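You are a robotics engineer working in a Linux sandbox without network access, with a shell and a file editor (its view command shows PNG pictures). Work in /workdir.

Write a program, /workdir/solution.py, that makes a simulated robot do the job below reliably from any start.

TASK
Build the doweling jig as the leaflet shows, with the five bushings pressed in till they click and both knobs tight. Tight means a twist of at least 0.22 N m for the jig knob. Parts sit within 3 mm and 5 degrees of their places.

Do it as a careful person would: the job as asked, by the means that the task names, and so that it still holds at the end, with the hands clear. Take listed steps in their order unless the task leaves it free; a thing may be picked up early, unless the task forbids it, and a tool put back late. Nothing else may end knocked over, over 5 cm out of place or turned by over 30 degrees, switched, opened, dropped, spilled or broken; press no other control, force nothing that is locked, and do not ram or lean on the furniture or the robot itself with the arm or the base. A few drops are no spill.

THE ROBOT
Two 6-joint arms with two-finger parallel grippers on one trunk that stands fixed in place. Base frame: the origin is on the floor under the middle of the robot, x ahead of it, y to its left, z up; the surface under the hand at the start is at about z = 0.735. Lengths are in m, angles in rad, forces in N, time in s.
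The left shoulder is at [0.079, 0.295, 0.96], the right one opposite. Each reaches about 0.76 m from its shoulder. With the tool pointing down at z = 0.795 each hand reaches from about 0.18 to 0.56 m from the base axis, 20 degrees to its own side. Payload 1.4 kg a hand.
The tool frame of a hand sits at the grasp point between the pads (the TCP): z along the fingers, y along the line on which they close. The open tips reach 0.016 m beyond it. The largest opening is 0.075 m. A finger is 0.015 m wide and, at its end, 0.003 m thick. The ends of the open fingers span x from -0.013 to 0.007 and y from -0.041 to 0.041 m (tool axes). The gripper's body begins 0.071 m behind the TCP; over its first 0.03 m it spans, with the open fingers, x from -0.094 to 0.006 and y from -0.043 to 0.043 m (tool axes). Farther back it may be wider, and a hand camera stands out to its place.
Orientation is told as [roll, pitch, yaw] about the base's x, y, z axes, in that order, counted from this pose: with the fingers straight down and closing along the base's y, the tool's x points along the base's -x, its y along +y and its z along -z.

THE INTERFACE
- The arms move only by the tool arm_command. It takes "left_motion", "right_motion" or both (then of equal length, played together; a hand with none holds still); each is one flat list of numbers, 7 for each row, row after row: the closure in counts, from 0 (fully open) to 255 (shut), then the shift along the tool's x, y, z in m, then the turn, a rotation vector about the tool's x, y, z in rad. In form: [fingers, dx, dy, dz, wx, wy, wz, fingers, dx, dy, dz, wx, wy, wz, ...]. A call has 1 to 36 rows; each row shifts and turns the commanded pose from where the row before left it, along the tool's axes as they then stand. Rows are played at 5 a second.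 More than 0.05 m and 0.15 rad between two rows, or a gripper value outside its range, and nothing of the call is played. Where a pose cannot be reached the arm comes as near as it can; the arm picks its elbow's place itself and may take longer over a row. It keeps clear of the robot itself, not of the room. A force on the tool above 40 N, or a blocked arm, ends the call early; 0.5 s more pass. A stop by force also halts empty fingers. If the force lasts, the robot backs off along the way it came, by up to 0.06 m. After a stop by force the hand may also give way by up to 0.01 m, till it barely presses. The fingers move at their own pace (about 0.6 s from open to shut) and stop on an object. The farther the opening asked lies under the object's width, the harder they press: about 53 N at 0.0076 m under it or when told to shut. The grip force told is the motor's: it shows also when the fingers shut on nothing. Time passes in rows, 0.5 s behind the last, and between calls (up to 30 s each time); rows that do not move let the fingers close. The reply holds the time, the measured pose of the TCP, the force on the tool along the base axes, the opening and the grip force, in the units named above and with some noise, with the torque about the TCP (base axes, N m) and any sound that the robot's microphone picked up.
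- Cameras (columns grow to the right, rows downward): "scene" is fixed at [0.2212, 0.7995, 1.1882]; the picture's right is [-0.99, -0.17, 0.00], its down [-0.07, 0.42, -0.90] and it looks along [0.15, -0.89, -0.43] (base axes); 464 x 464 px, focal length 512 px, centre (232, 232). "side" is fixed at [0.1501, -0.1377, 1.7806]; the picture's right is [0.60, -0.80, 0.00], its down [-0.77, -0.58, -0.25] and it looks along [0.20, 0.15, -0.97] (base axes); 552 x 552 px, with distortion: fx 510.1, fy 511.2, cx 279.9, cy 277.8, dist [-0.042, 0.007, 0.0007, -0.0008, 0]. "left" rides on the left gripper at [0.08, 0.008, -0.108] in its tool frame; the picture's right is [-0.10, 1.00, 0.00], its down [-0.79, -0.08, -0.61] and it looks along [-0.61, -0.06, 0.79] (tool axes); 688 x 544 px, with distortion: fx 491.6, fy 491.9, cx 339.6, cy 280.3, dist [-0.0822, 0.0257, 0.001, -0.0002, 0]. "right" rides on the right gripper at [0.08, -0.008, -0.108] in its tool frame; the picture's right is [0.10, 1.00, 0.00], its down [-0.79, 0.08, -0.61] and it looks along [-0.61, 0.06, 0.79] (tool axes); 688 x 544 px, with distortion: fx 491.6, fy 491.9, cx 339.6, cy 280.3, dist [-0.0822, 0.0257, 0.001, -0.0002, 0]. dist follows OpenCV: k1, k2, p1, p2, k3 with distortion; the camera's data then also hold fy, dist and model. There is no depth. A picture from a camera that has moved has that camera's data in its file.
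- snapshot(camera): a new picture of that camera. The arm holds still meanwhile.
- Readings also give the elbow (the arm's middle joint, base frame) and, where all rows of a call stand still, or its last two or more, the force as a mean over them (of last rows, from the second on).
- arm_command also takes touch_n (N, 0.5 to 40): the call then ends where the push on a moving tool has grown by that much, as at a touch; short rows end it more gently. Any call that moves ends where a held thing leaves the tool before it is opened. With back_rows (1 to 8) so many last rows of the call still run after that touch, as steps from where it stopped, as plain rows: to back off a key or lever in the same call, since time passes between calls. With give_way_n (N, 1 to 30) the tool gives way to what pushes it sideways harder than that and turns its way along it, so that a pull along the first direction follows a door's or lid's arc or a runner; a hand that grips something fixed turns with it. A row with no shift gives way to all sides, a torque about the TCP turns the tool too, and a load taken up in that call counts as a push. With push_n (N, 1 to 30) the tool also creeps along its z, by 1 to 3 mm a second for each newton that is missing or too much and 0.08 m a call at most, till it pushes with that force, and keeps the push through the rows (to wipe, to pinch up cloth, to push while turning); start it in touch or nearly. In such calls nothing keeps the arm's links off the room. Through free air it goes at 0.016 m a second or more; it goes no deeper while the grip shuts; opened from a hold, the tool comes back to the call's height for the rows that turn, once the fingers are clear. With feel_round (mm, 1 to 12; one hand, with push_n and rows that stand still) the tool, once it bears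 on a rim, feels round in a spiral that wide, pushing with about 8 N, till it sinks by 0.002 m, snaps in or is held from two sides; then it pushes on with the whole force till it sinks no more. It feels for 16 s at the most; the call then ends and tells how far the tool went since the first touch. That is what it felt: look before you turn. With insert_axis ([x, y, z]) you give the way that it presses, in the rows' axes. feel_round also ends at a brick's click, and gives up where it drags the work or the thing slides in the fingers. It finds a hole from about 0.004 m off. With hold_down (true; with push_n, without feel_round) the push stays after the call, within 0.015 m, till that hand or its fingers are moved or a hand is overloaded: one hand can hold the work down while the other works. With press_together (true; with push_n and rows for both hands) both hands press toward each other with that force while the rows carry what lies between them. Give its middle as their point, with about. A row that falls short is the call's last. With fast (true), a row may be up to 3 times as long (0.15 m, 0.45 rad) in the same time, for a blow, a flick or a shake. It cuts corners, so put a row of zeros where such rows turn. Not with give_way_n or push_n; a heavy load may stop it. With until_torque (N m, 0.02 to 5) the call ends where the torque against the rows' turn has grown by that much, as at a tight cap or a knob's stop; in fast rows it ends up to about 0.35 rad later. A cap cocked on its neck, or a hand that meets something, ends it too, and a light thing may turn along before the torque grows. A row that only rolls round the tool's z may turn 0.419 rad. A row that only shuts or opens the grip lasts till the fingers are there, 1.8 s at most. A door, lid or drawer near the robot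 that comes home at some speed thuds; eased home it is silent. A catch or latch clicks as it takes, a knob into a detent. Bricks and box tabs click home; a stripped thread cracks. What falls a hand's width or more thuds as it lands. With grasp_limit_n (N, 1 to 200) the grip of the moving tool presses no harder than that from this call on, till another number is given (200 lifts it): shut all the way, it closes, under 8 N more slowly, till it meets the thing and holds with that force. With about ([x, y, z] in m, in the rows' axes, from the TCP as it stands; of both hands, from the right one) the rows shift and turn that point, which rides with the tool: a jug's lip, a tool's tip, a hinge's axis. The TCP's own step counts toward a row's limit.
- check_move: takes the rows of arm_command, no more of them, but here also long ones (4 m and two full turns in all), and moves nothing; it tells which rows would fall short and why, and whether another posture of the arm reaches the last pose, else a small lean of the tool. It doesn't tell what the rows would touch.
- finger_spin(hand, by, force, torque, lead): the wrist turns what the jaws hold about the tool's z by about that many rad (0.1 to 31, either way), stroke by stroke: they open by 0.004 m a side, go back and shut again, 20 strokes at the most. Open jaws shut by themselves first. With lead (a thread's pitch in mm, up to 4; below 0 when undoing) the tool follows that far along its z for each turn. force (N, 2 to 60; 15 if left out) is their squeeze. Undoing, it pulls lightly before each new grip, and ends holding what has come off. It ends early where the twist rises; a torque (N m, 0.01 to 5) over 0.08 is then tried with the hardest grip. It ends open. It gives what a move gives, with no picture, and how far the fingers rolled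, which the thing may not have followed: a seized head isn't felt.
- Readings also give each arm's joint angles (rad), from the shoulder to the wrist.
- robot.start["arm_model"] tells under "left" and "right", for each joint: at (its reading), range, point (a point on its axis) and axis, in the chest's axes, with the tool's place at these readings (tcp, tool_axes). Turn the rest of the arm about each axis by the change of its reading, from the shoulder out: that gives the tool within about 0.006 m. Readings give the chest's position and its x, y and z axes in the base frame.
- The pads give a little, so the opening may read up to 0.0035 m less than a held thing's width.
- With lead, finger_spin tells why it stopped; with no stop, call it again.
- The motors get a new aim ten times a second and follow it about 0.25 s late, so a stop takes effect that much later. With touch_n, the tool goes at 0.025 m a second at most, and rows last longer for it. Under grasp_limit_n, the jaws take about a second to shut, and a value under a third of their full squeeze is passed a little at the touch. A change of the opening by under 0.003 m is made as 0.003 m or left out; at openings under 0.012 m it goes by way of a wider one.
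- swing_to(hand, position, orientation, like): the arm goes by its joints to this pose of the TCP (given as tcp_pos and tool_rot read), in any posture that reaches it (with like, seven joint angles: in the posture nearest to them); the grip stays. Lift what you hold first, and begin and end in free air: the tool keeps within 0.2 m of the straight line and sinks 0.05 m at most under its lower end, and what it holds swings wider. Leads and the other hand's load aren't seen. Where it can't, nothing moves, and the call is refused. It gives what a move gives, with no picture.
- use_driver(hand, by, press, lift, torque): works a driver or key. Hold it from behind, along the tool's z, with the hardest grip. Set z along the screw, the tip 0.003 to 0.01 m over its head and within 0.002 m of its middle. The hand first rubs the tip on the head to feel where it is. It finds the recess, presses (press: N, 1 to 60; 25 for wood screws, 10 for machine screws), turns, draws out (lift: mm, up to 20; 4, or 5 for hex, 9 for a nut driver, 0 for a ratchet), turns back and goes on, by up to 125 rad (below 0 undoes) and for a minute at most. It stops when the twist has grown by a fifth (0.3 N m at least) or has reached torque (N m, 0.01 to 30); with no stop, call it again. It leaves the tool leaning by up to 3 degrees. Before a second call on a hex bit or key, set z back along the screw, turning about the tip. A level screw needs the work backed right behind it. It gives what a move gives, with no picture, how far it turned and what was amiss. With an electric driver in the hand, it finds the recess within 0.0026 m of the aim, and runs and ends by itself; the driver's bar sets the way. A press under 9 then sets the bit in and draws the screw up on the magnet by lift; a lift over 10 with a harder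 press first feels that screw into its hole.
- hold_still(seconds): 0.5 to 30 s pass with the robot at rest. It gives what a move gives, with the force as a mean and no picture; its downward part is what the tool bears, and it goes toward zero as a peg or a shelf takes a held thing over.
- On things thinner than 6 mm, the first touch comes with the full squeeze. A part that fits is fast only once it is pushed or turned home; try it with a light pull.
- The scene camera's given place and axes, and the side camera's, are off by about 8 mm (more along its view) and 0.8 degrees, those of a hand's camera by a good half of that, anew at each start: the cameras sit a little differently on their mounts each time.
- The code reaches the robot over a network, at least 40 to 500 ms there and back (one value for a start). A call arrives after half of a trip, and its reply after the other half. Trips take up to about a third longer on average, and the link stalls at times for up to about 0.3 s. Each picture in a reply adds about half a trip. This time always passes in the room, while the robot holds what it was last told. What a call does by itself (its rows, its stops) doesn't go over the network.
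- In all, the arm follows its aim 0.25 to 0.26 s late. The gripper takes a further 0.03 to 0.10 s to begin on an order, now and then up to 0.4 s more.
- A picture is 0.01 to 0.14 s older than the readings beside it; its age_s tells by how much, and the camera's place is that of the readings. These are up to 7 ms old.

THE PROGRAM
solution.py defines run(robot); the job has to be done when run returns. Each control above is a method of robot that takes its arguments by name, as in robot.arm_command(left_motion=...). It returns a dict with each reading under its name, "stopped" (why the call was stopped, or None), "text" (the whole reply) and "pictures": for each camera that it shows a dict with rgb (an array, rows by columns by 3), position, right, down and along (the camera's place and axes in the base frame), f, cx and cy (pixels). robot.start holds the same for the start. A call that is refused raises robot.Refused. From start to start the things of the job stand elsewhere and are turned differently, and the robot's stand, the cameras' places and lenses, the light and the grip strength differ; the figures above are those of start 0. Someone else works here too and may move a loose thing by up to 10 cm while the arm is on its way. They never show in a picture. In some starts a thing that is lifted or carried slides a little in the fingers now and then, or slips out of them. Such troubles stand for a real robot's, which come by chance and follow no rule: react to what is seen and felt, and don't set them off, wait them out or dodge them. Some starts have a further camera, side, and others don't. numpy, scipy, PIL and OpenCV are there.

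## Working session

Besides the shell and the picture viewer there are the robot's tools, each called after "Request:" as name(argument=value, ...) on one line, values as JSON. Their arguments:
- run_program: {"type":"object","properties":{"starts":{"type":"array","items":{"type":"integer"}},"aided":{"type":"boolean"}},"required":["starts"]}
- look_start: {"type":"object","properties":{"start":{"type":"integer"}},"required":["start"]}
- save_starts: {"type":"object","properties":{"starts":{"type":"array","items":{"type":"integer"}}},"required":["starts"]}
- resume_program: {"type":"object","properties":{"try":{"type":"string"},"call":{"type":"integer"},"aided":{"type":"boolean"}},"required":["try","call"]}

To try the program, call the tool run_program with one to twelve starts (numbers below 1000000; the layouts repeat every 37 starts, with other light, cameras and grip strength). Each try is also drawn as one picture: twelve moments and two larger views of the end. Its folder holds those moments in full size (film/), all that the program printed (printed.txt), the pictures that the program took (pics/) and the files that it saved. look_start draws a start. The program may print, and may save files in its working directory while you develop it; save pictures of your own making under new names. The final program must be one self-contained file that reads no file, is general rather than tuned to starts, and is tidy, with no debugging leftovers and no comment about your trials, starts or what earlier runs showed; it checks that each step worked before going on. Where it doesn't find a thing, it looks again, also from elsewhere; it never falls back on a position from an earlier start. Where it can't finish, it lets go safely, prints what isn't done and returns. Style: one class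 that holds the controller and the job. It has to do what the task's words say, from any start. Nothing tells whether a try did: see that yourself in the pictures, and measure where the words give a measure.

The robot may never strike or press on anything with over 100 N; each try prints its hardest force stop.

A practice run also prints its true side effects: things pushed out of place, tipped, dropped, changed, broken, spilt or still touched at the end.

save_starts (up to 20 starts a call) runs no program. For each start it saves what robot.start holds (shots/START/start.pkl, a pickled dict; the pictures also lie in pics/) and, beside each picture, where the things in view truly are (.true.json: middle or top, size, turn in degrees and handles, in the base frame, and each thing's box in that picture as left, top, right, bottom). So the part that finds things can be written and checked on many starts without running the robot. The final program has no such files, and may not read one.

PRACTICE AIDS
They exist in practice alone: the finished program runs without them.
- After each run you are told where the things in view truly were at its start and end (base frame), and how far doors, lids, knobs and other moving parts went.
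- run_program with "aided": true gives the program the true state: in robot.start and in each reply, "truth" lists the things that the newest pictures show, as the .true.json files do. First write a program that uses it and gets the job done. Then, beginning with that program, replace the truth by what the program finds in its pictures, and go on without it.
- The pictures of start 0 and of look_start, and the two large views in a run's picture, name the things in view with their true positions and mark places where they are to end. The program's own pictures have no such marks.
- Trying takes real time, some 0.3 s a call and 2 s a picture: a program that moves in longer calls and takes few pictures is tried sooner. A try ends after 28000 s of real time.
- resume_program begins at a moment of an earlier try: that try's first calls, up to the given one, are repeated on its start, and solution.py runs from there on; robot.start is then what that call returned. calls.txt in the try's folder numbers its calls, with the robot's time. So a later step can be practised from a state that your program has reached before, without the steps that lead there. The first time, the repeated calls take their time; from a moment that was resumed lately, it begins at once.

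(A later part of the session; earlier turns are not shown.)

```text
truly, at the start (base frame, m): jig bed middle [0.532, -0.19, 0.79], turned -97.0 degrees; jig fence middle [0.635, -0.151, 0.751], turned 92.0 degrees; jig stop middle [0.447, -0.457, 0.749], turned 137.0 degrees; guide bar middle [0.4, -0.19, 0.745], turned -89.0 degrees; turned spacer middle [0.335, -0.248, 0.755], turned -67.0 degrees; thick jig washer middle [0.675, -0.296, 0.739], turned -62.0 degrees; turned spacer middle [0.492, 0.03, 0.755], turned 68.0 degrees; thick jig washer middle [0.525, -0.517, 0.739], turned -179.0 degrees; small drill bushing middle [0.649, 0.105, 0.743], turned 78.0 degrees; medium drill bushing middle [0.457, 0.119, 0.744], turned 150.0 degrees; large drill bushing middle [0.392, 0.069, 0.748], turned 118.0 degrees; medium drill bushing middle [0.594, 0.149, 0.744], turned -119.0 degrees; small drill bushing middle [0.411, 0.117, 0.743], turned 177.0 degrees; jig knob middle [0.367, -0.443, 0.748], turned 71.0 degrees; jig knob middle [0.606, -0.38, 0.748], turned -37.0 degrees; knob stile middle [0.465, 0.527, 0.756], turned 83.0 degrees
truly, at the end (base frame, m): jig bed middle [0.532, -0.19, 0.79], turned -97.0 degrees; jig fence middle [0.56, -0.193, 0.783], turned 84.0 degrees; jig stop middle [0.525, -0.119, 0.781], turned 83.0 degrees; guide bar middle [0.523, -0.189, 0.817], turned 83.0 degrees; turned spacer middle [0.512, -0.298, 0.787], turned -161.0 degrees; thick jig washer middle [0.675, -0.296, 0.739], turned -62.0 degrees; turned spacer middle [0.536, -0.08, 0.787], turned 19.0 degrees; thick jig washer middle [0.525, -0.517, 0.739], turned -179.0 degrees; small drill bushing middle [0.604, -0.275, 0.743], turned 89.0 degrees; medium drill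 bushing middle [0.527, -0.156, 0.824], turned -85.0 degrees; large drill bushing middle [0.523, -0.189, 0.824], turned 82.0 degrees; medium drill bushing middle [0.519, -0.222, 0.824], turned -100.0 degrees; small drill bushing middle [0.53, -0.127, 0.824], turned 139.0 degrees; jig knob middle [0.367, -0.443, 0.748], turned 71.0 degrees; jig knob middle [0.606, -0.38, 0.748], turned -37.0 degrees; knob stile middle [0.465, 0.527, 0.756], turned 83.0 degrees
['right']
[637 1223s]    sightings [ 0.61 -0.27] [('small ', 0.77), ('small ', 0.3), ('small ', 0.29)]
[637 1223s]   sight small bushing 0.85 in tool [-0.22 -0.03  0.51] [ 0.7  -0.05 -1.01]
[637 1223s]   found small bushing 0.77 [ 611.33 -266.89  743.31]
[637 1223s] plan small bushing right cost 7.9 stage [ 0.37 -0.26] lean 20>60 roll 0 aslant 0 10s
[640 1241s]   refind small bushing -1.0 TRUE [0.604, -0.275, 0.743] y89.0 t79
[640 1241s]   picked small bushing width 41.8/20 0.0
Trying again: the small bushing is not where it was.
[640 1241s] MISHAP the small bushing is not where it was
[645 1252s]   look_at [ 0.61 -0.27  0.73] 0.2 ['right']
[645 1252s]    sightings [ 0.61 -0.27] [('small ', 0.79), ('small ', 0.3), ('small ', 0.26)]
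[645 1252s]   sight small bushing 0.83 in tool [0.07 0.17 0.53] [ 0.76 -0.03 -1.13]
[645 1252s]   found small bushing 0.79 [ 611.16 -266.83  743.32]
[645 1252s] plan small bushing right cost 8.4 stage [ 0.37 -0.32] lean 21>60 roll 0 aslant 0 15s
[648 1274s]   refind small bushing -1.0 TRUE [0.604, -0.275, 0.743] y89.0 t79
[648 1274s]   picked small bushing width 39.1/17 0.1
Trying again: the small bushing is not where it was.
[648 1274s] MISHAP the small bushing is not where it was
[653 1284s]   look_at [ 0.61 -0.27  0.73] 0.2 ['right']
[653 1284s]    sightings [ 0.6  -0.27] [('small ', 0.83), ('small ', 0.36), ('small ', 0.31)]
[653 1284s]   sight small bushing 0.86 in tool [-0.05 -0.08  0.61] [-0.89 -0.06  1.82]
[653 1284s]   found small bushing 0.83 [ 611.51 -267.3   743.31]
[653 1284s] plan small bushing right cost 9.5 stage [ 0.37 -0.32] lean 24>65 roll 0 aslant 0 17s
[656 1308s]   refind small bushing -1.0 TRUE [0.604, -0.275, 0.743] y89.0 t79
[656 1308s]   picked small bushing width 39.1/17 0.0
Trying again: the small bushing is not where it was.
[656 1308s] MISHAP the small bushing is not where it was
[661 1318s]   look_at [ 0.61 -0.27  0.73] 0.2 ['right']
[661 1318s]    sightings [ 0.6  -0.27] [('small ', 0.83), ('small ', 0.36), ('small ', 0.29)]
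[661 1318s]   sight small bushing 0.86 in tool [ 0.18 -0.11  0.72] [-0.86 -0.05  1.78]
[661 1318s]   found small bushing 0.83 [ 611.59 -267.53  743.31]
[661 1318s] plan small bushing right cost 9.5 stage [ 0.37 -0.33] lean 24>55 roll 0 aslant 0 19s
[664 1345s]   refind small bushing -1.0 TRUE [0.604, -0.275, 0.743] y89.0 t79
[664 1345s]   picked small bushing width 39.1/17 0.0
Stopped: the small bushing is not where it was.
Not done: small bushing, washer, washer, knob, knob.

start 19: the program ran to its end; ended at 2514 s after 1565 calls; force stops 0; side effects: none; picture: runs/019_start19/film.png
truly, at the start (base frame, m): jig bed middle [0.482, -0.14, 0.79], turned -97.0 degrees; jig fence middle [0.583, -0.152, 0.751], turned -96.0 degrees; jig stop middle [0.501, -0.321, 0.749], turned -81.0 degrees; guide bar middle [0.355, -0.138, 0.745], turned -94.0 degrees; turned spacer middle [0.373, 0.028, 0.755], turned 68.0 degrees; thick jig washer middle [0.294, -0.171, 0.739], turned -27.0 degrees; turned spacer middle [0.45, 0.209, 0.755], turned -63.0 degrees; thick jig washer middle [0.391, -0.329, 0.739], turned 49.0 degrees; small drill bushing middle [0.45, 0.075, 0.743], turned 146.0 degrees; medium drill bushing middle [0.655, 0.096, 0.744], turned -101.0 degrees; large drill bushing middle [0.599, -0.009, 0.748], turned -129.0 degrees; medium drill bushing middle [0.638, -0.258, 0.744], turned -88.0 degrees; small drill bushing middle [0.613, 0.073, 0.743], turned -25.0 degrees; jig knob middle [0.477, -0.421, 0.748], turned -66.0 degrees; jig knob middle [0.371, -0.393, 0.748], turned -125.0 degrees; bushing holder middle [0.528, 0.093, 0.748], turned -97.0 degrees
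truly, at the end (base frame, m): jig bed middle [0.483, -0.14, 0.79], turned -97.0 degrees; jig fence middle [0.51, -0.143, 0.783], turned -97.0 degrees; jig stop middle [0.476, -0.069, 0.781], turned -97.0 degrees; guide bar middle [0.475, -0.138, 0.817], turned -97.0 degrees; turned spacer middle [0.488, -0.029, 0.787], turned 66.0 degrees; thick jig washer middle [0.507, -0.029, 0.831], turned -2.0 degrees; turned spacer middle [0.462, -0.248, 0.787], turned 158.0 degrees; thick jig washer middle [0.393, -0.329, 0.739], turned 36.0 degrees; small drill bushing middle [0.468, -0.2, 0.824], turned 122.0 degrees; medium drill bushing middle [0.471, -0.171, 0.824], turned 177.0 degrees; large drill bushing middle [0.475, -0.138, 0.824], turned -151.0 degrees; medium drill bushing middle [0.479, -0.105, 0.824], turned -95.0 degrees; small drill bushing middle [0.483, -0.077, 0.824], turned -155.0 degrees; jig knob middle [0.477, -0.421, 0.748], turned -66.0 degrees; jig knob middle [0.371, -0.393, 0.748], turned -125.0 degrees; raised panel middle [0.416, 0.36, 0.746], turned -93.0 degrees
n tool [-0.45  0.03 -0.5 ] [ 0.1   0.22 -0.05]
[1490 2386s]   sight bed 0.88 in tool [-0.01  0.84 -1.47] [0.1  0.15 0.22]
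[1490 2386s]   sight spacer 0.67 in tool [ 0.06  0.04 -0.17] [-0.05 -0.03  0.  ]
[1490 2386s]   sight spacer 0.00 in tool [0. 0. 0.] [0. 0. 0.]
[1490 2386s]   sight bar 0.41 in tool [0. 0. 0.] [0. 0. 0.]
[1506 2417s]   feed 16 calls from [-0.04  0.29 18.11] [ 0.3  -0.06  0.16] to [0.78 0.32 5.02] [-1.7, -0.3, 3.6] TRUE [0.488, -0.029, 0.839] y166.0 t1
[1510 2421s]   sight washer 0.76 in tool [-0.31 -0.03 -0.69] [ 0.16 -0.07 -0.07]
[1510 2421s]   sight bed 0.83 in tool [ 0.28  0.42 -0.47] [0.01 0.16 0.2 ]
[1510 2421s]   sight spacer 0.61 in tool [ 0.05  0.03 -0.15] [-0.05 -0.03 -0.01]
[1510 2421s]   sight spacer 0.00 in tool [0. 0. 0.] [0. 0. 0.]
[1510 2421s]   sight bar 0.60 in tool [0. 0. 0.] [0. 0. 0.]
[1513 2424s]   sight washer 0.81 in tool [-0.44  0.03 -0.51] [ 0.1   0.01 -0.05]
[1513 2424s]   sight bed 0.92 in tool [-0.12  0.9  -0.53] [-0.02  0.15  0.05]
[1513 2424s]   sight spacer 0.66 in tool [-0.14 -0.01  0.19] [-0.01 -0.03  0.04]
[1513 2424s]   sight spacer 0.00 in tool [0. 0. 0.] [0. 0. 0.]
[1513 2424s]   sight bar 0.49 in tool [0. 0. 0.] [0. 0. 0.]
[1530 2456s]   feed 15 calls from [ 0.21 -0.24 17.97] [-0.16  0.3  -0.06] to [0.69 0.3  5.57] [-1.9, -1.5, 4.9] TRUE [0.488, -0.029, 0.839] y166.0 t0
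[1535 2461s]   sight washer 0.79 in tool [-0.34  0.02 -0.55] [ 0.1   0.04 -0.05]
[1535 2461s]   sight bed 0.84 in tool [ 0.48  0.59 -1.37] [0.17 0.25 0.22]
[1535 2461s]   sight spacer 0.56 in tool [0. 0. 0.] [0. 0. 0.]
[1535 2461s]   sight spacer 0.00 in tool [0. 0. 0.] [0. 0. 0.]
[1535 2461s]   sight bar 0.58 in tool [0. 0. 0.] [0. 0. 0.]
[1538 2464s]   sight washer 0.79 in tool [-0.41  0.01 -0.52] [ 0.19 -0.04 -0.09]
[1538 2464s]   sight bed 0.85 in tool [ 0.91 -0.33 -1.26] [0.13 0.15 0.04]
[1538 2464s]   sight spacer 0.54 in tool [0. 0. 0.] [0. 0. 0.]
[1538 2464s]   sight spacer 0.00 in tool [0. 0. 0.] [0. 0. 0.]
[1538 2464s]   sight bar 0.53 in tool [0. 0. 0.] [0. 0. 0.]
[1555 2496s]   feed 15 calls from [ 0.16 -0.11 19.27] [-0.21  0.17 -0.03] to [0.13 0.76 5.09] [-2.6, -1.8, 4.7] TRUE [0.489, -0.029, 0.839] y165.0 t0
Stopped: the washer would not go to its place.
[1559 2504s]   sight washer 0.77 in tool [-0.73  0.1   0.06] [ 0.07 -0.74 -0.03]
[1561 2508s]   feed 1 calls from [-1.28 -0.63  8.53] [-0.21  0.14 -0.37] to [-0.1  -0.15  0.63] [0.9, -0.1, -0.1] TRUE [0.391, -0.329, 0.739] y37.0 t0
Not done: washer, washer, knob, knob.

start 21: the program ran to its end; ended at 1734 s after 1075 calls; force stops 0; side effects: none; picture: runs/019_start21/film.png
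truly, at the start (base frame, m): jig bed middle [0.482, -0.19, 0.79], turned -97.0 degrees; jig fence middle [0.584, -0.223, 0.751], turned -94.0 degrees; jig stop middle [0.599, -0.369, 0.749], turned -58.0 degrees; guide bar middle [0.362, -0.177, 0.745], turned -98.0 degrees; turned spacer middle [0.587, -0.054, 0.755], turned -171.0 degrees; thick jig washer middle [0.477, -0.4, 0.739], turned -4.0 degrees; turned spacer middle [0.606, 0.065, 0.755], turned -51.0 degrees; thick jig washer middle [0.341, -0.372, 0.739], turned -117.0 degrees; small drill bushing middle [0.548, 0.0, 0.743], turned 81.0 degrees; medium drill bushing middle [0.333, 0.08, 0.744], turned -73.0 degrees; large drill bushing middle [0.635, -0.276, 0.748], turned 119.0 degrees; medium drill bushing middle [0.297, 0.001, 0.744], turned 150.0 degrees; small drill bushing middle [0.43, 0.156, 0.743], turned 47.0 degrees; jig knob middle [0.391, -0.437, 0.748], turned -163.0 degrees; jig knob middle [0.281, -0.35, 0.748], turned -56.0 degrees; bushing holder middle [0.489, 0.056, 0.748], turned -97.0 degrees
truly, at the end (base frame, m): jig bed middle [0.481, -0.19, 0.79], turned -96.0 degrees; jig fence middle [0.509, -0.192, 0.783], turned 84.0 degrees; jig stop middle [0.474, -0.118, 0.781], turned -96.0 degrees; guide bar middle [0.474, -0.188, 0.817], turned -96.0 degrees; turned spacer middle [0.484, -0.079, 0.787], turned -148.0 degrees; thick jig washer middle [0.485, -0.079, 0.831], turned -102.0 degrees; turned spacer middle [0.462, -0.298, 0.787], turned -148.0 degrees; thick jig washer middle [0.463, -0.298, 0.831], turned 179.0 degrees; small drill bushing middle [0.468, -0.25, 0.824], turned -129.0 degrees; medium drill bushing middle [0.47, -0.221, 0.824], turned -68.0 degrees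; large drill bushing middle [0.474, -0.188, 0.824], turned 172.0 degrees; medium drill bushing middle [0.477, -0.155, 0.824], turned -76.0 degrees; small drill bushing middle [0.48, -0.127, 0.824], turned 131.0 degrees; jig knob middle [0.462, -0.298, 0.848], turned 113.0 degrees; jig knob middle [0.485, -0.079, 0.848], turned -100.0 degrees; knob stile middle [0.415, 0.527, 0.756], turned 83.0 degrees
06 1612s]   stroke 177/180 F0 [0.0] [(0.79, -96.0), (0.851, -152.0), (0.848, -100.0)]
[1008 1614s]   sight bed 0.94 in tool [ 0.45  0.35 -0.07] [-0.03  0.05 -0.22]
[1008 1614s]   sight spacer 0.00 in tool [0. 0. 0.] [0. 0. 0.]
[1008 1614s]   sight spacer 0.00 in tool [0. 0. 0.] [0. 0. 0.]
[1008 1614s]   sight bar 0.80 in tool [-0.14  0.17  0.17] [ 0.03 -0.    0.12]
[1008 1614s]   sight knob 0.81 in tool [ 0.11  0.07 -0.22] [ 0.03 -0.02 -0.42]
[1013 1630s]   stroke 177/180 F0 [0.03] [(0.79, -96.0), (0.85, 31.0), (0.848, -100.0)]
[1023 1650s]   stroke 177/180 F12 [-0.01, 0.05, 0.02, 0.03] [(0.79, -96.0), (0.85, -143.0), (0.849, -100.0)]
[1033 1668s]   stroke 178/180 F12 [0.05, 0.09, 0.03, 0.03] [(0.79, -96.0), (0.849, 39.0), (0.848, -100.0)]
[1035 1669s]   sight bed 0.91 in tool [-0.94  0.8  -0.05] [-0.1  -0.03 -0.15]
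[1035 1669s]   sight spacer 0.00 in tool [0. 0. 0.] [0. 0. 0.]
[1035 1669s]   sight spacer 0.00 in tool [0. 0. 0.] [0. 0. 0.]
[1035 1669s]   sight bar 0.76 in tool [-0.09 -0.03  0.27] [-0.07 -0.07  0.06]
[1035 1669s]   sight knob 0.91 in tool [0.08 0.08 0.02] [ 0.04 -0.03 -3.56]
[1044 1688s]   stroke 177/180 F12 [-0.01, 0.07, 0.06, 0.03] [(0.79, -96.0), (0.849, -139.0), (0.848, -100.0)]
[1051 1701s]   ! arm_command stopped in row 7 (right hand): the torque grew by the amount asked; the commanded pose is now the measured one ['stopped in row 7 (right hand): the torque grew by the amount asked; the commanded pose is now the measured one']
[1052 1702s]   stroke 86/180 F12 [0.04, np.float64(0.23)] [(0.79, -96.0), (0.848, 133.0), (0.848, -100.0)]
[1054 1704s]   sight bed 0.84 in tool [-1.35 -0.64 -0.27] [-0.16 -0.07 -0.01]
[1054 1704s]   sight spacer 0.00 in tool [0. 0. 0.] [0. 0. 0.]
[1054 1704s]   sight spacer 0.87 in tool [-0.19  0.42 -0.22] [0.17 0.07 0.07]
[1054 1704s]   sight bar 0.83 in tool [-0.08  0.19  0.3 ] [ 0.14 -0.06  0.05]
[1054 1704s]   sight knob 0.90 in tool [ 0.03 -0.17  0.46] [-0.04  0.02  2.59]
[1071 1727s]   stroke 32/45 F22 [0.2, 0.28, 0.27, 0.3, 0.32, 0.32, 0.1, 0.22, 0.39, 0.46, 0.47, 0.5] [(0.79, -96.0), (0.848, 113.0), (0.848, -100.0)]
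[1073 1728s]   sight bed 0.89 in tool [ 1.21 -1.22  0.38] [0.05 0.04 0.24]
[1073 1728s]   sight spacer 0.00 in tool [0. 0. 0.] [0. 0. 0.]
[1073 1728s]   sight spacer 0.85 in tool [-0.01  0.27 -0.12] [0.15 0.03 0.05]
[1073 1728s]   sight bar 0.80 in tool [-0.11 -0.16  0.16] [-0.15 -0.05  0.01]
[1073 1728s]   sight knob 0.90 in tool [ 0.07 -0.01  0.41] [  0.11   0.11 -11.04]
The jig is built.

start 22: the program ran to its end; ended at 2432 s after 1488 calls; force stops 0; side effects: none; picture: runs/019_start22/film.png
truly, at the start (base frame, m): jig bed middle [0.432, -0.19, 0.79], turned -97.0 degrees; jig fence middle [0.571, -0.003, 0.751], turned -95.0 degrees; jig stop middle [0.55, -0.23, 0.749], turned 22.0 degrees; guide bar middle [0.319, -0.198, 0.745], turned 92.0 degrees; turned spacer middle [0.273, 0.033, 0.755], turned 104.0 degrees; thick jig washer middle [0.259, -0.059, 0.739], turned -136.0 degrees; turned spacer middle [0.337, 0.16, 0.755], turned -129.0 degrees; thick jig washer middle [0.269, -0.393, 0.739], turned -170.0 degrees; small drill bushing middle [0.342, 0.012, 0.743], turned 9.0 degrees; medium drill bushing middle [0.404, 0.142, 0.744], turned -141.0 degrees; large drill bushing middle [0.35, 0.069, 0.748], turned -115.0 degrees; medium drill bushing middle [0.237, -0.135, 0.744], turned -113.0 degrees; small drill bushing middle [0.491, 0.138, 0.743], turned 108.0 degrees; jig knob middle [0.35, -0.414, 0.748], turned 12.0 degrees; jig knob middle [0.288, -0.467, 0.748], turned 177.0 degrees; bushing holder middle [0.478, 0.043, 0.748], turned -97.0 degrees
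truly, at the end (base frame, m): jig bed middle [0.436, -0.189, 0.79], turned -96.0 degrees; jig fence middle [0.464, -0.192, 0.783], turned -96.0 degrees; jig stop middle [0.429, -0.118, 0.781], turned -97.0 degrees; guide bar middle [0.429, -0.188, 0.817], turned 83.0 degrees; turned spacer middle [0.441, -0.078, 0.787], turned 107.0 degrees; thick jig washer middle [0.417, -0.297, 0.831], turned -164.0 degrees; turned spacer middle [0.417, -0.297, 0.787], turned -117.0 degrees; thick jig washer middle [0.44, -0.079, 0.831], turned -142.0 degrees; small drill bushing middle [0.436, -0.126, 0.824], turned 172.0 degrees; medium drill bushing middle [0.425, -0.22, 0.824], turned 91.0 degrees; large drill bushing middle [0.429, -0.188, 0.824], turned 134.0 degrees; medium drill bushing middle [0.432, -0.155, 0.824], turned 175.0 degrees; small drill bushing middle [0.421, -0.249, 0.824], turned -90.0 degrees; jig knob middle [0.44, -0.079, 0.848], turned 45.0 degrees; jig knob middle [0.416, -0.298, 0.848], turned 139.0 degrees; knob stile middle [0.365, 0.527, 0.756], turned 83.0 degrees
(0.848, 44.0), (0.851, 12.0)]
[1426 2321s]   stroke 177/180 F0 [0.04] [(0.79, -97.0), (0.848, 45.0), (0.851, -166.0)]
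[1428 2322s]   sight bed 0.93 in tool [-0.93  0.06  0.24] [-0.01 -0.08 -0.26]
[1428 2322s]   sight spacer 0.00 in tool [0. 0. 0.] [0. 0. 0.]
[1428 2322s]   sight spacer 0.00 in tool [0. 0. 0.] [0. 0. 0.]
[1428 2322s]   sight bar 0.75 in tool [-0.35  0.18  0.07] [-0.06  0.01  0.2 ]
[1428 2322s]   sight knob 0.85 in tool [ 0.09  0.17 -0.02] [-0.03  0.13  6.44]
[1433 2337s]   stroke 177/180 F0 [0.05] [(0.79, -97.0), (0.848, 45.0), (0.85, 15.0)]
[1443 2355s]   stroke 177/180 F12 [0.04, 0.05, 0.0, 0.05] [(0.79, -97.0), (0.848, 45.0), (0.849, -163.0)]
[1453 2374s]   stroke 177/180 F12 [0.06, 0.0, 0.03, 0.03] [(0.79, -97.0), (0.848, 45.0), (0.849, 19.0)]
[1455 2375s]   sight bed 0.90 in tool [-1.73  0.41  0.01] [-0.07 -0.14 -0.06]
[1455 2375s]   sight spacer 0.00 in tool [0. 0. 0.] [0. 0. 0.]
[1455 2375s]   sight spacer 0.76 in tool [ 0.   -0.01 -0.02] [-0. -0.  0.]
[1455 2375s]   sight bar 0.77 in tool [-0.28  0.18 -0.07] [-0.03  0.06  0.16]
[1455 2375s]   sight knob 0.76 in tool [0.07 0.06 0.07] [-0.    0.08  3.16]
[1464 2394s]   stroke 177/180 F12 [0.05, 0.06, 0.03, 0.02] [(0.79, -96.0), (0.848, 45.0), (0.848, -158.0)]
[1471 2407s]   ! arm_command stopped in row 3 (right hand): the torque grew by the amount asked; the commanded pose is now the measured one ['stopped in row 3 (right hand): the torque grew by the amount asked; the commanded pose is now the measured one']
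[1472 2408s]   stroke 55/180 F12 [0.14, np.float64(0.24000000000000002)] [(0.79, -96.0), (0.848, 45.0), (0.848, 146.0)]
[1474 2409s]   sight bed 0.91 in tool [-1.12 -2.91  0.25] [ 0.34 -0.09 -0.48]
[1474 2409s]   sight spacer 0.00 in tool [0. 0. 0.] [0. 0. 0.]
[1474 2409s]   sight spacer 0.86 in tool [-0.2   0.08  0.21] [0.03 0.06 0.02]
[1474 2409s]   sight bar 0.61 in tool [-0.31 -0.16  0.17] [-0.02  0.26  0.11]
[1474 2409s]   sight knob 0.76 in tool [ 0.21 -0.35  0.61] [-0.07 -0.03  1.35]
[1484 2424s]   stroke 10/45 F22 [0.03, 0.27, 0.39, 0.42, 0.54] [(0.79, -96.0), (0.848, 45.0), (0.848, 139.0)]
[1486 2425s]   sight bed 0.93 in tool [0.98 0.72 0.14] [-0.06  0.03 -0.32]
[1486 2425s]   sight spacer 0.00 in tool [0. 0. 0.] [0. 0. 0.]
[1486 2425s]   sight spacer 0.84 in tool [-0.11  0.1  -0.19] [0.08 0.11 0.04]
[1486 2425s]   sight bar 0.74 in tool [-0.23  0.07  0.22] [ 0.06  0.17 -0.01]
[1486 2425s]   sight knob 0.76 in tool [0.01 0.   0.44] [ 0.    0.03 -4.22]
The jig is built.

start 23: the program ran to its end; ended at 587 s after 280 calls; force stops 0; side effects: none; picture: runs/019_start23/film.png
truly, at the start (base frame, m): jig bed middle [0.432, -0.09, 0.79], turned -97.0 degrees; jig fence middle [0.554, -0.01, 0.751], turned 90.0 degrees; jig stop middle [0.421, -0.371, 0.749], turned -166.0 degrees; guide bar middle [0.283, -0.14, 0.745], turned -94.0 degrees; turned spacer middle [0.364, 0.099, 0.755], turned -163.0 degrees; thick jig washer middle [0.477, -0.279, 0.739], turned 83.0 degrees; turned spacer middle [0.305, 0.256, 0.755], turned 145.0 degrees; thick jig washer middle [0.495, -0.405, 0.739], turned -67.0 degrees; small drill bushing middle [0.321, 0.044, 0.743], turned 129.0 degrees; medium drill bushing middle [0.526, 0.248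, 0.744], turned -158.0 degrees; large drill bushing middle [0.337, 0.163, 0.748], turned 112.0 degrees; medium drill bushing middle [0.279, 0.06, 0.744], turned -115.0 degrees; small drill bushing middle [0.526, -0.127, 0.743], turned -99.0 degrees; jig knob middle [0.574, -0.297, 0.748], turned 135.0 degrees; jig knob middle [0.305, -0.382, 0.748], turned 138.0 degrees; bushing holder middle [0.478, 0.143, 0.748], turned -97.0 degrees
truly, at the end (base frame, m): jig bed middle [0.432, -0.09, 0.79], turned -97.0 degrees; jig fence middle [0.474, -0.09, 0.783], turned 84.0 degrees; jig stop middle [0.425, -0.019, 0.781], turned -97.0 degrees; guide bar middle [0.283, -0.14, 0.745], turned -94.0 degrees; turned spacer middle [0.364, 0.099, 0.755], turned -163.0 degrees; thick jig washer middle [0.477, -0.279, 0.739], turned 83.0 degrees; turned spacer middle [0.305, 0.256, 0.755], turned 145.0 degrees; thick jig washer middle [0.495, -0.405, 0.739], turned -67.0 degrees; small drill bushing middle [0.321, 0.044, 0.743], turned 129.0 degrees; medium drill bushing middle [0.526, 0.248, 0.744], turned -158.0 degrees; large drill bushing middle [0.337, 0.163, 0.748], turned 112.0 degrees; medium drill bushing middle [0.279, 0.06, 0.744], turned -115.0 degrees; small drill bushing middle [0.526, -0.127, 0.743], turned -99.0 degrees; jig knob middle [0.574, -0.297, 0.748], turned 135.0 degrees; jig knob middle [0.305, -0.382, 0.748], turned 138.0 degrees; raised panel middle [0.366, 0.41, 0.746], turned -93.0 degrees
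09  0.73] 0.2 ['right']
[101 191s]   look_at [0.56 0.01 0.73] 0.2 ['left']
[105 200s]   look_at [ 0.56 -0.19  0.73] 0.2 ['right']
[108 204s]   look_at [ 0.36 -0.19  0.73] 0.2 ['right']
[111 208s]   look_at [0.36 0.01 0.73] 0.2 ['right']
[130 236s]   found fence 0.46 [ 736.14 -493.36  735.  ]
[130 236s] survey 74 s real; lacking []
[130 236s] plan fence right cost 8.0 stage [ 0.34 -0.17] lean 45>45 roll 0 aslant 0 13s
[134 270s]   refind fence 0.19 TRUE [0.474, -0.09, 0.783] y84.0 t0
[134 270s]   picked fence width 42.0/20 0.1
Trying again: the fence is not where it was.
[134 270s] MISHAP the fence is not where it was
[139 276s]   look_at [ 0.74 -0.49  0.73] 0.2 ['right']
[142 280s]   look_at [ 0.84 -0.39  0.73] 0.2 ['right']
[142 280s]   look_at [ 0.84 -0.59  0.73] 0.2 []
[145 284s]   look_at [ 0.64 -0.59  0.73] 0.2 ['right']
[148 291s]   look_at [ 0.64 -0.39  0.73] 0.2 ['right']
[167 321s] survey 52 s real; lacking ['fence']
Trying again: no fence was found.
[167 321s] MISHAP no fence was found
[187 362s] survey 63 s real; lacking ['fence']
Trying again: no fence was found.
[187 362s] MISHAP no fence was found
[207 406s] survey 80 s real; lacking ['fence']
Trying again: no fence was found.
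[207 406s] MISHAP no fence was found
[227 449s]   found fence 0.45 [ 737.   -495.29  735.  ]
[227 449s] survey 84 s real; lacking []
[227 449s] plan fence right cost 9.8 stage False lean 46>40 roll 25 aslant 1 14s
[231 486s]   sight fence 0.40 in tool [2.66 0.75 0.15] [-0.4   0.1   0.25]
[231 486s]   refind fence 0.34 TRUE [0.474, -0.09, 0.783] y84.0 t0
[240 498s]   picked fence width 28.1/20 0.1
Trying again: the fingers did not get the fence squarely.
[240 498s] MISHAP the fingers did not get the fence squarely
[242 501s] plan fence right cost 8.4 stage False lean 45>45 roll 6 aslant 0 13s
[245 518s]   refind fence 0.24 TRUE [0.474, -0.09, 0.783] y84.0 t0
[245 518s]   picked fence width 42.0/20 0.1
Trying again: the fence is not where it was.
[245 518s] MISHAP the fence is not where it was
[250 524s]   look_at [ 0.72 -0.49  0.73] 0.2 ['right']
[253 528s]   look_at [ 0.82 -0.39  0.73] 0.2 ['right']
[253 528s]   look_at [ 0.82 -0.59  0.73] 0.2 []
[256 533s]   look_at [ 0.62 -0.59  0.73] 0.2 ['right']
[259 539s]   look_at [ 0.62 -0.39  0.73] 0.2 ['right']
[278 569s] survey 59 s real; lacking ['fence']
Stopped: no fence was found.
Not done: fence, spacer, spacer, bar, small bushing, medium bushing, large bushing, medium bushing, small bushing, washer, washer, knob, knob.
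```

```bash
cd /workdir; ls; wc -l dev/*.py; tail -5 tmp/mem.txt; cat mk.sh; ls runs | tail -30
```

```text
__pycache__
dev
mk.sh
mont.py
pics
runs
shots
solution.py
start0
tmp
   169 dev/a_geom.py
   124 dev/b_shapes.py
    72 dev/base.py
   205 dev/c_parts.py
   168 dev/d_image.py
    15 dev/e1.py
    30 dev/e2.py
    31 dev/e3.py
   247 dev/e_class.py
   214 dev/f_find.py
   158 dev/g_move.py
   115 dev/h_plan.py
   360 dev/i_act.py
   103 dev/j_job.py
    73 dev/lab.py
    40 dev/shapefit.py
   102 dev/vis0.py
     6 dev/x_full.py
    16 dev/x_probe.py
    26 dev/x_servo.py
    14 dev/x_survey.py
    53 dev/x_try.py
   114 dev/z_dev.py
  2455 total
07:04:25 518 0.02
07:05:25 353 0.00
07:06:25 346 0.00
07:07:25 372 0.15
07:08:25 376 0.27
#!/bin/bash
# mk.sh [x_name]: core + dev helpers + experiment
cd /workdir; cat dev/[a-m]_*.py dev/z_dev.py dev/$1.py > solution.py; python3 -m py_compile solution.py
008_start1
008_start6
009_start6
010_start14
011_start14
012_start14
013_start14
014_start14
015_start14
016_start14
017_start0
017_start1
017_start14
017_start20
018_start14
018_start2
018_start5
018_start9
019_start10
019_start11
019_start12
019_start15
019_start16
019_start18
019_start19
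019_start21
019_start22
019_start23
019_start4
019_start7
```

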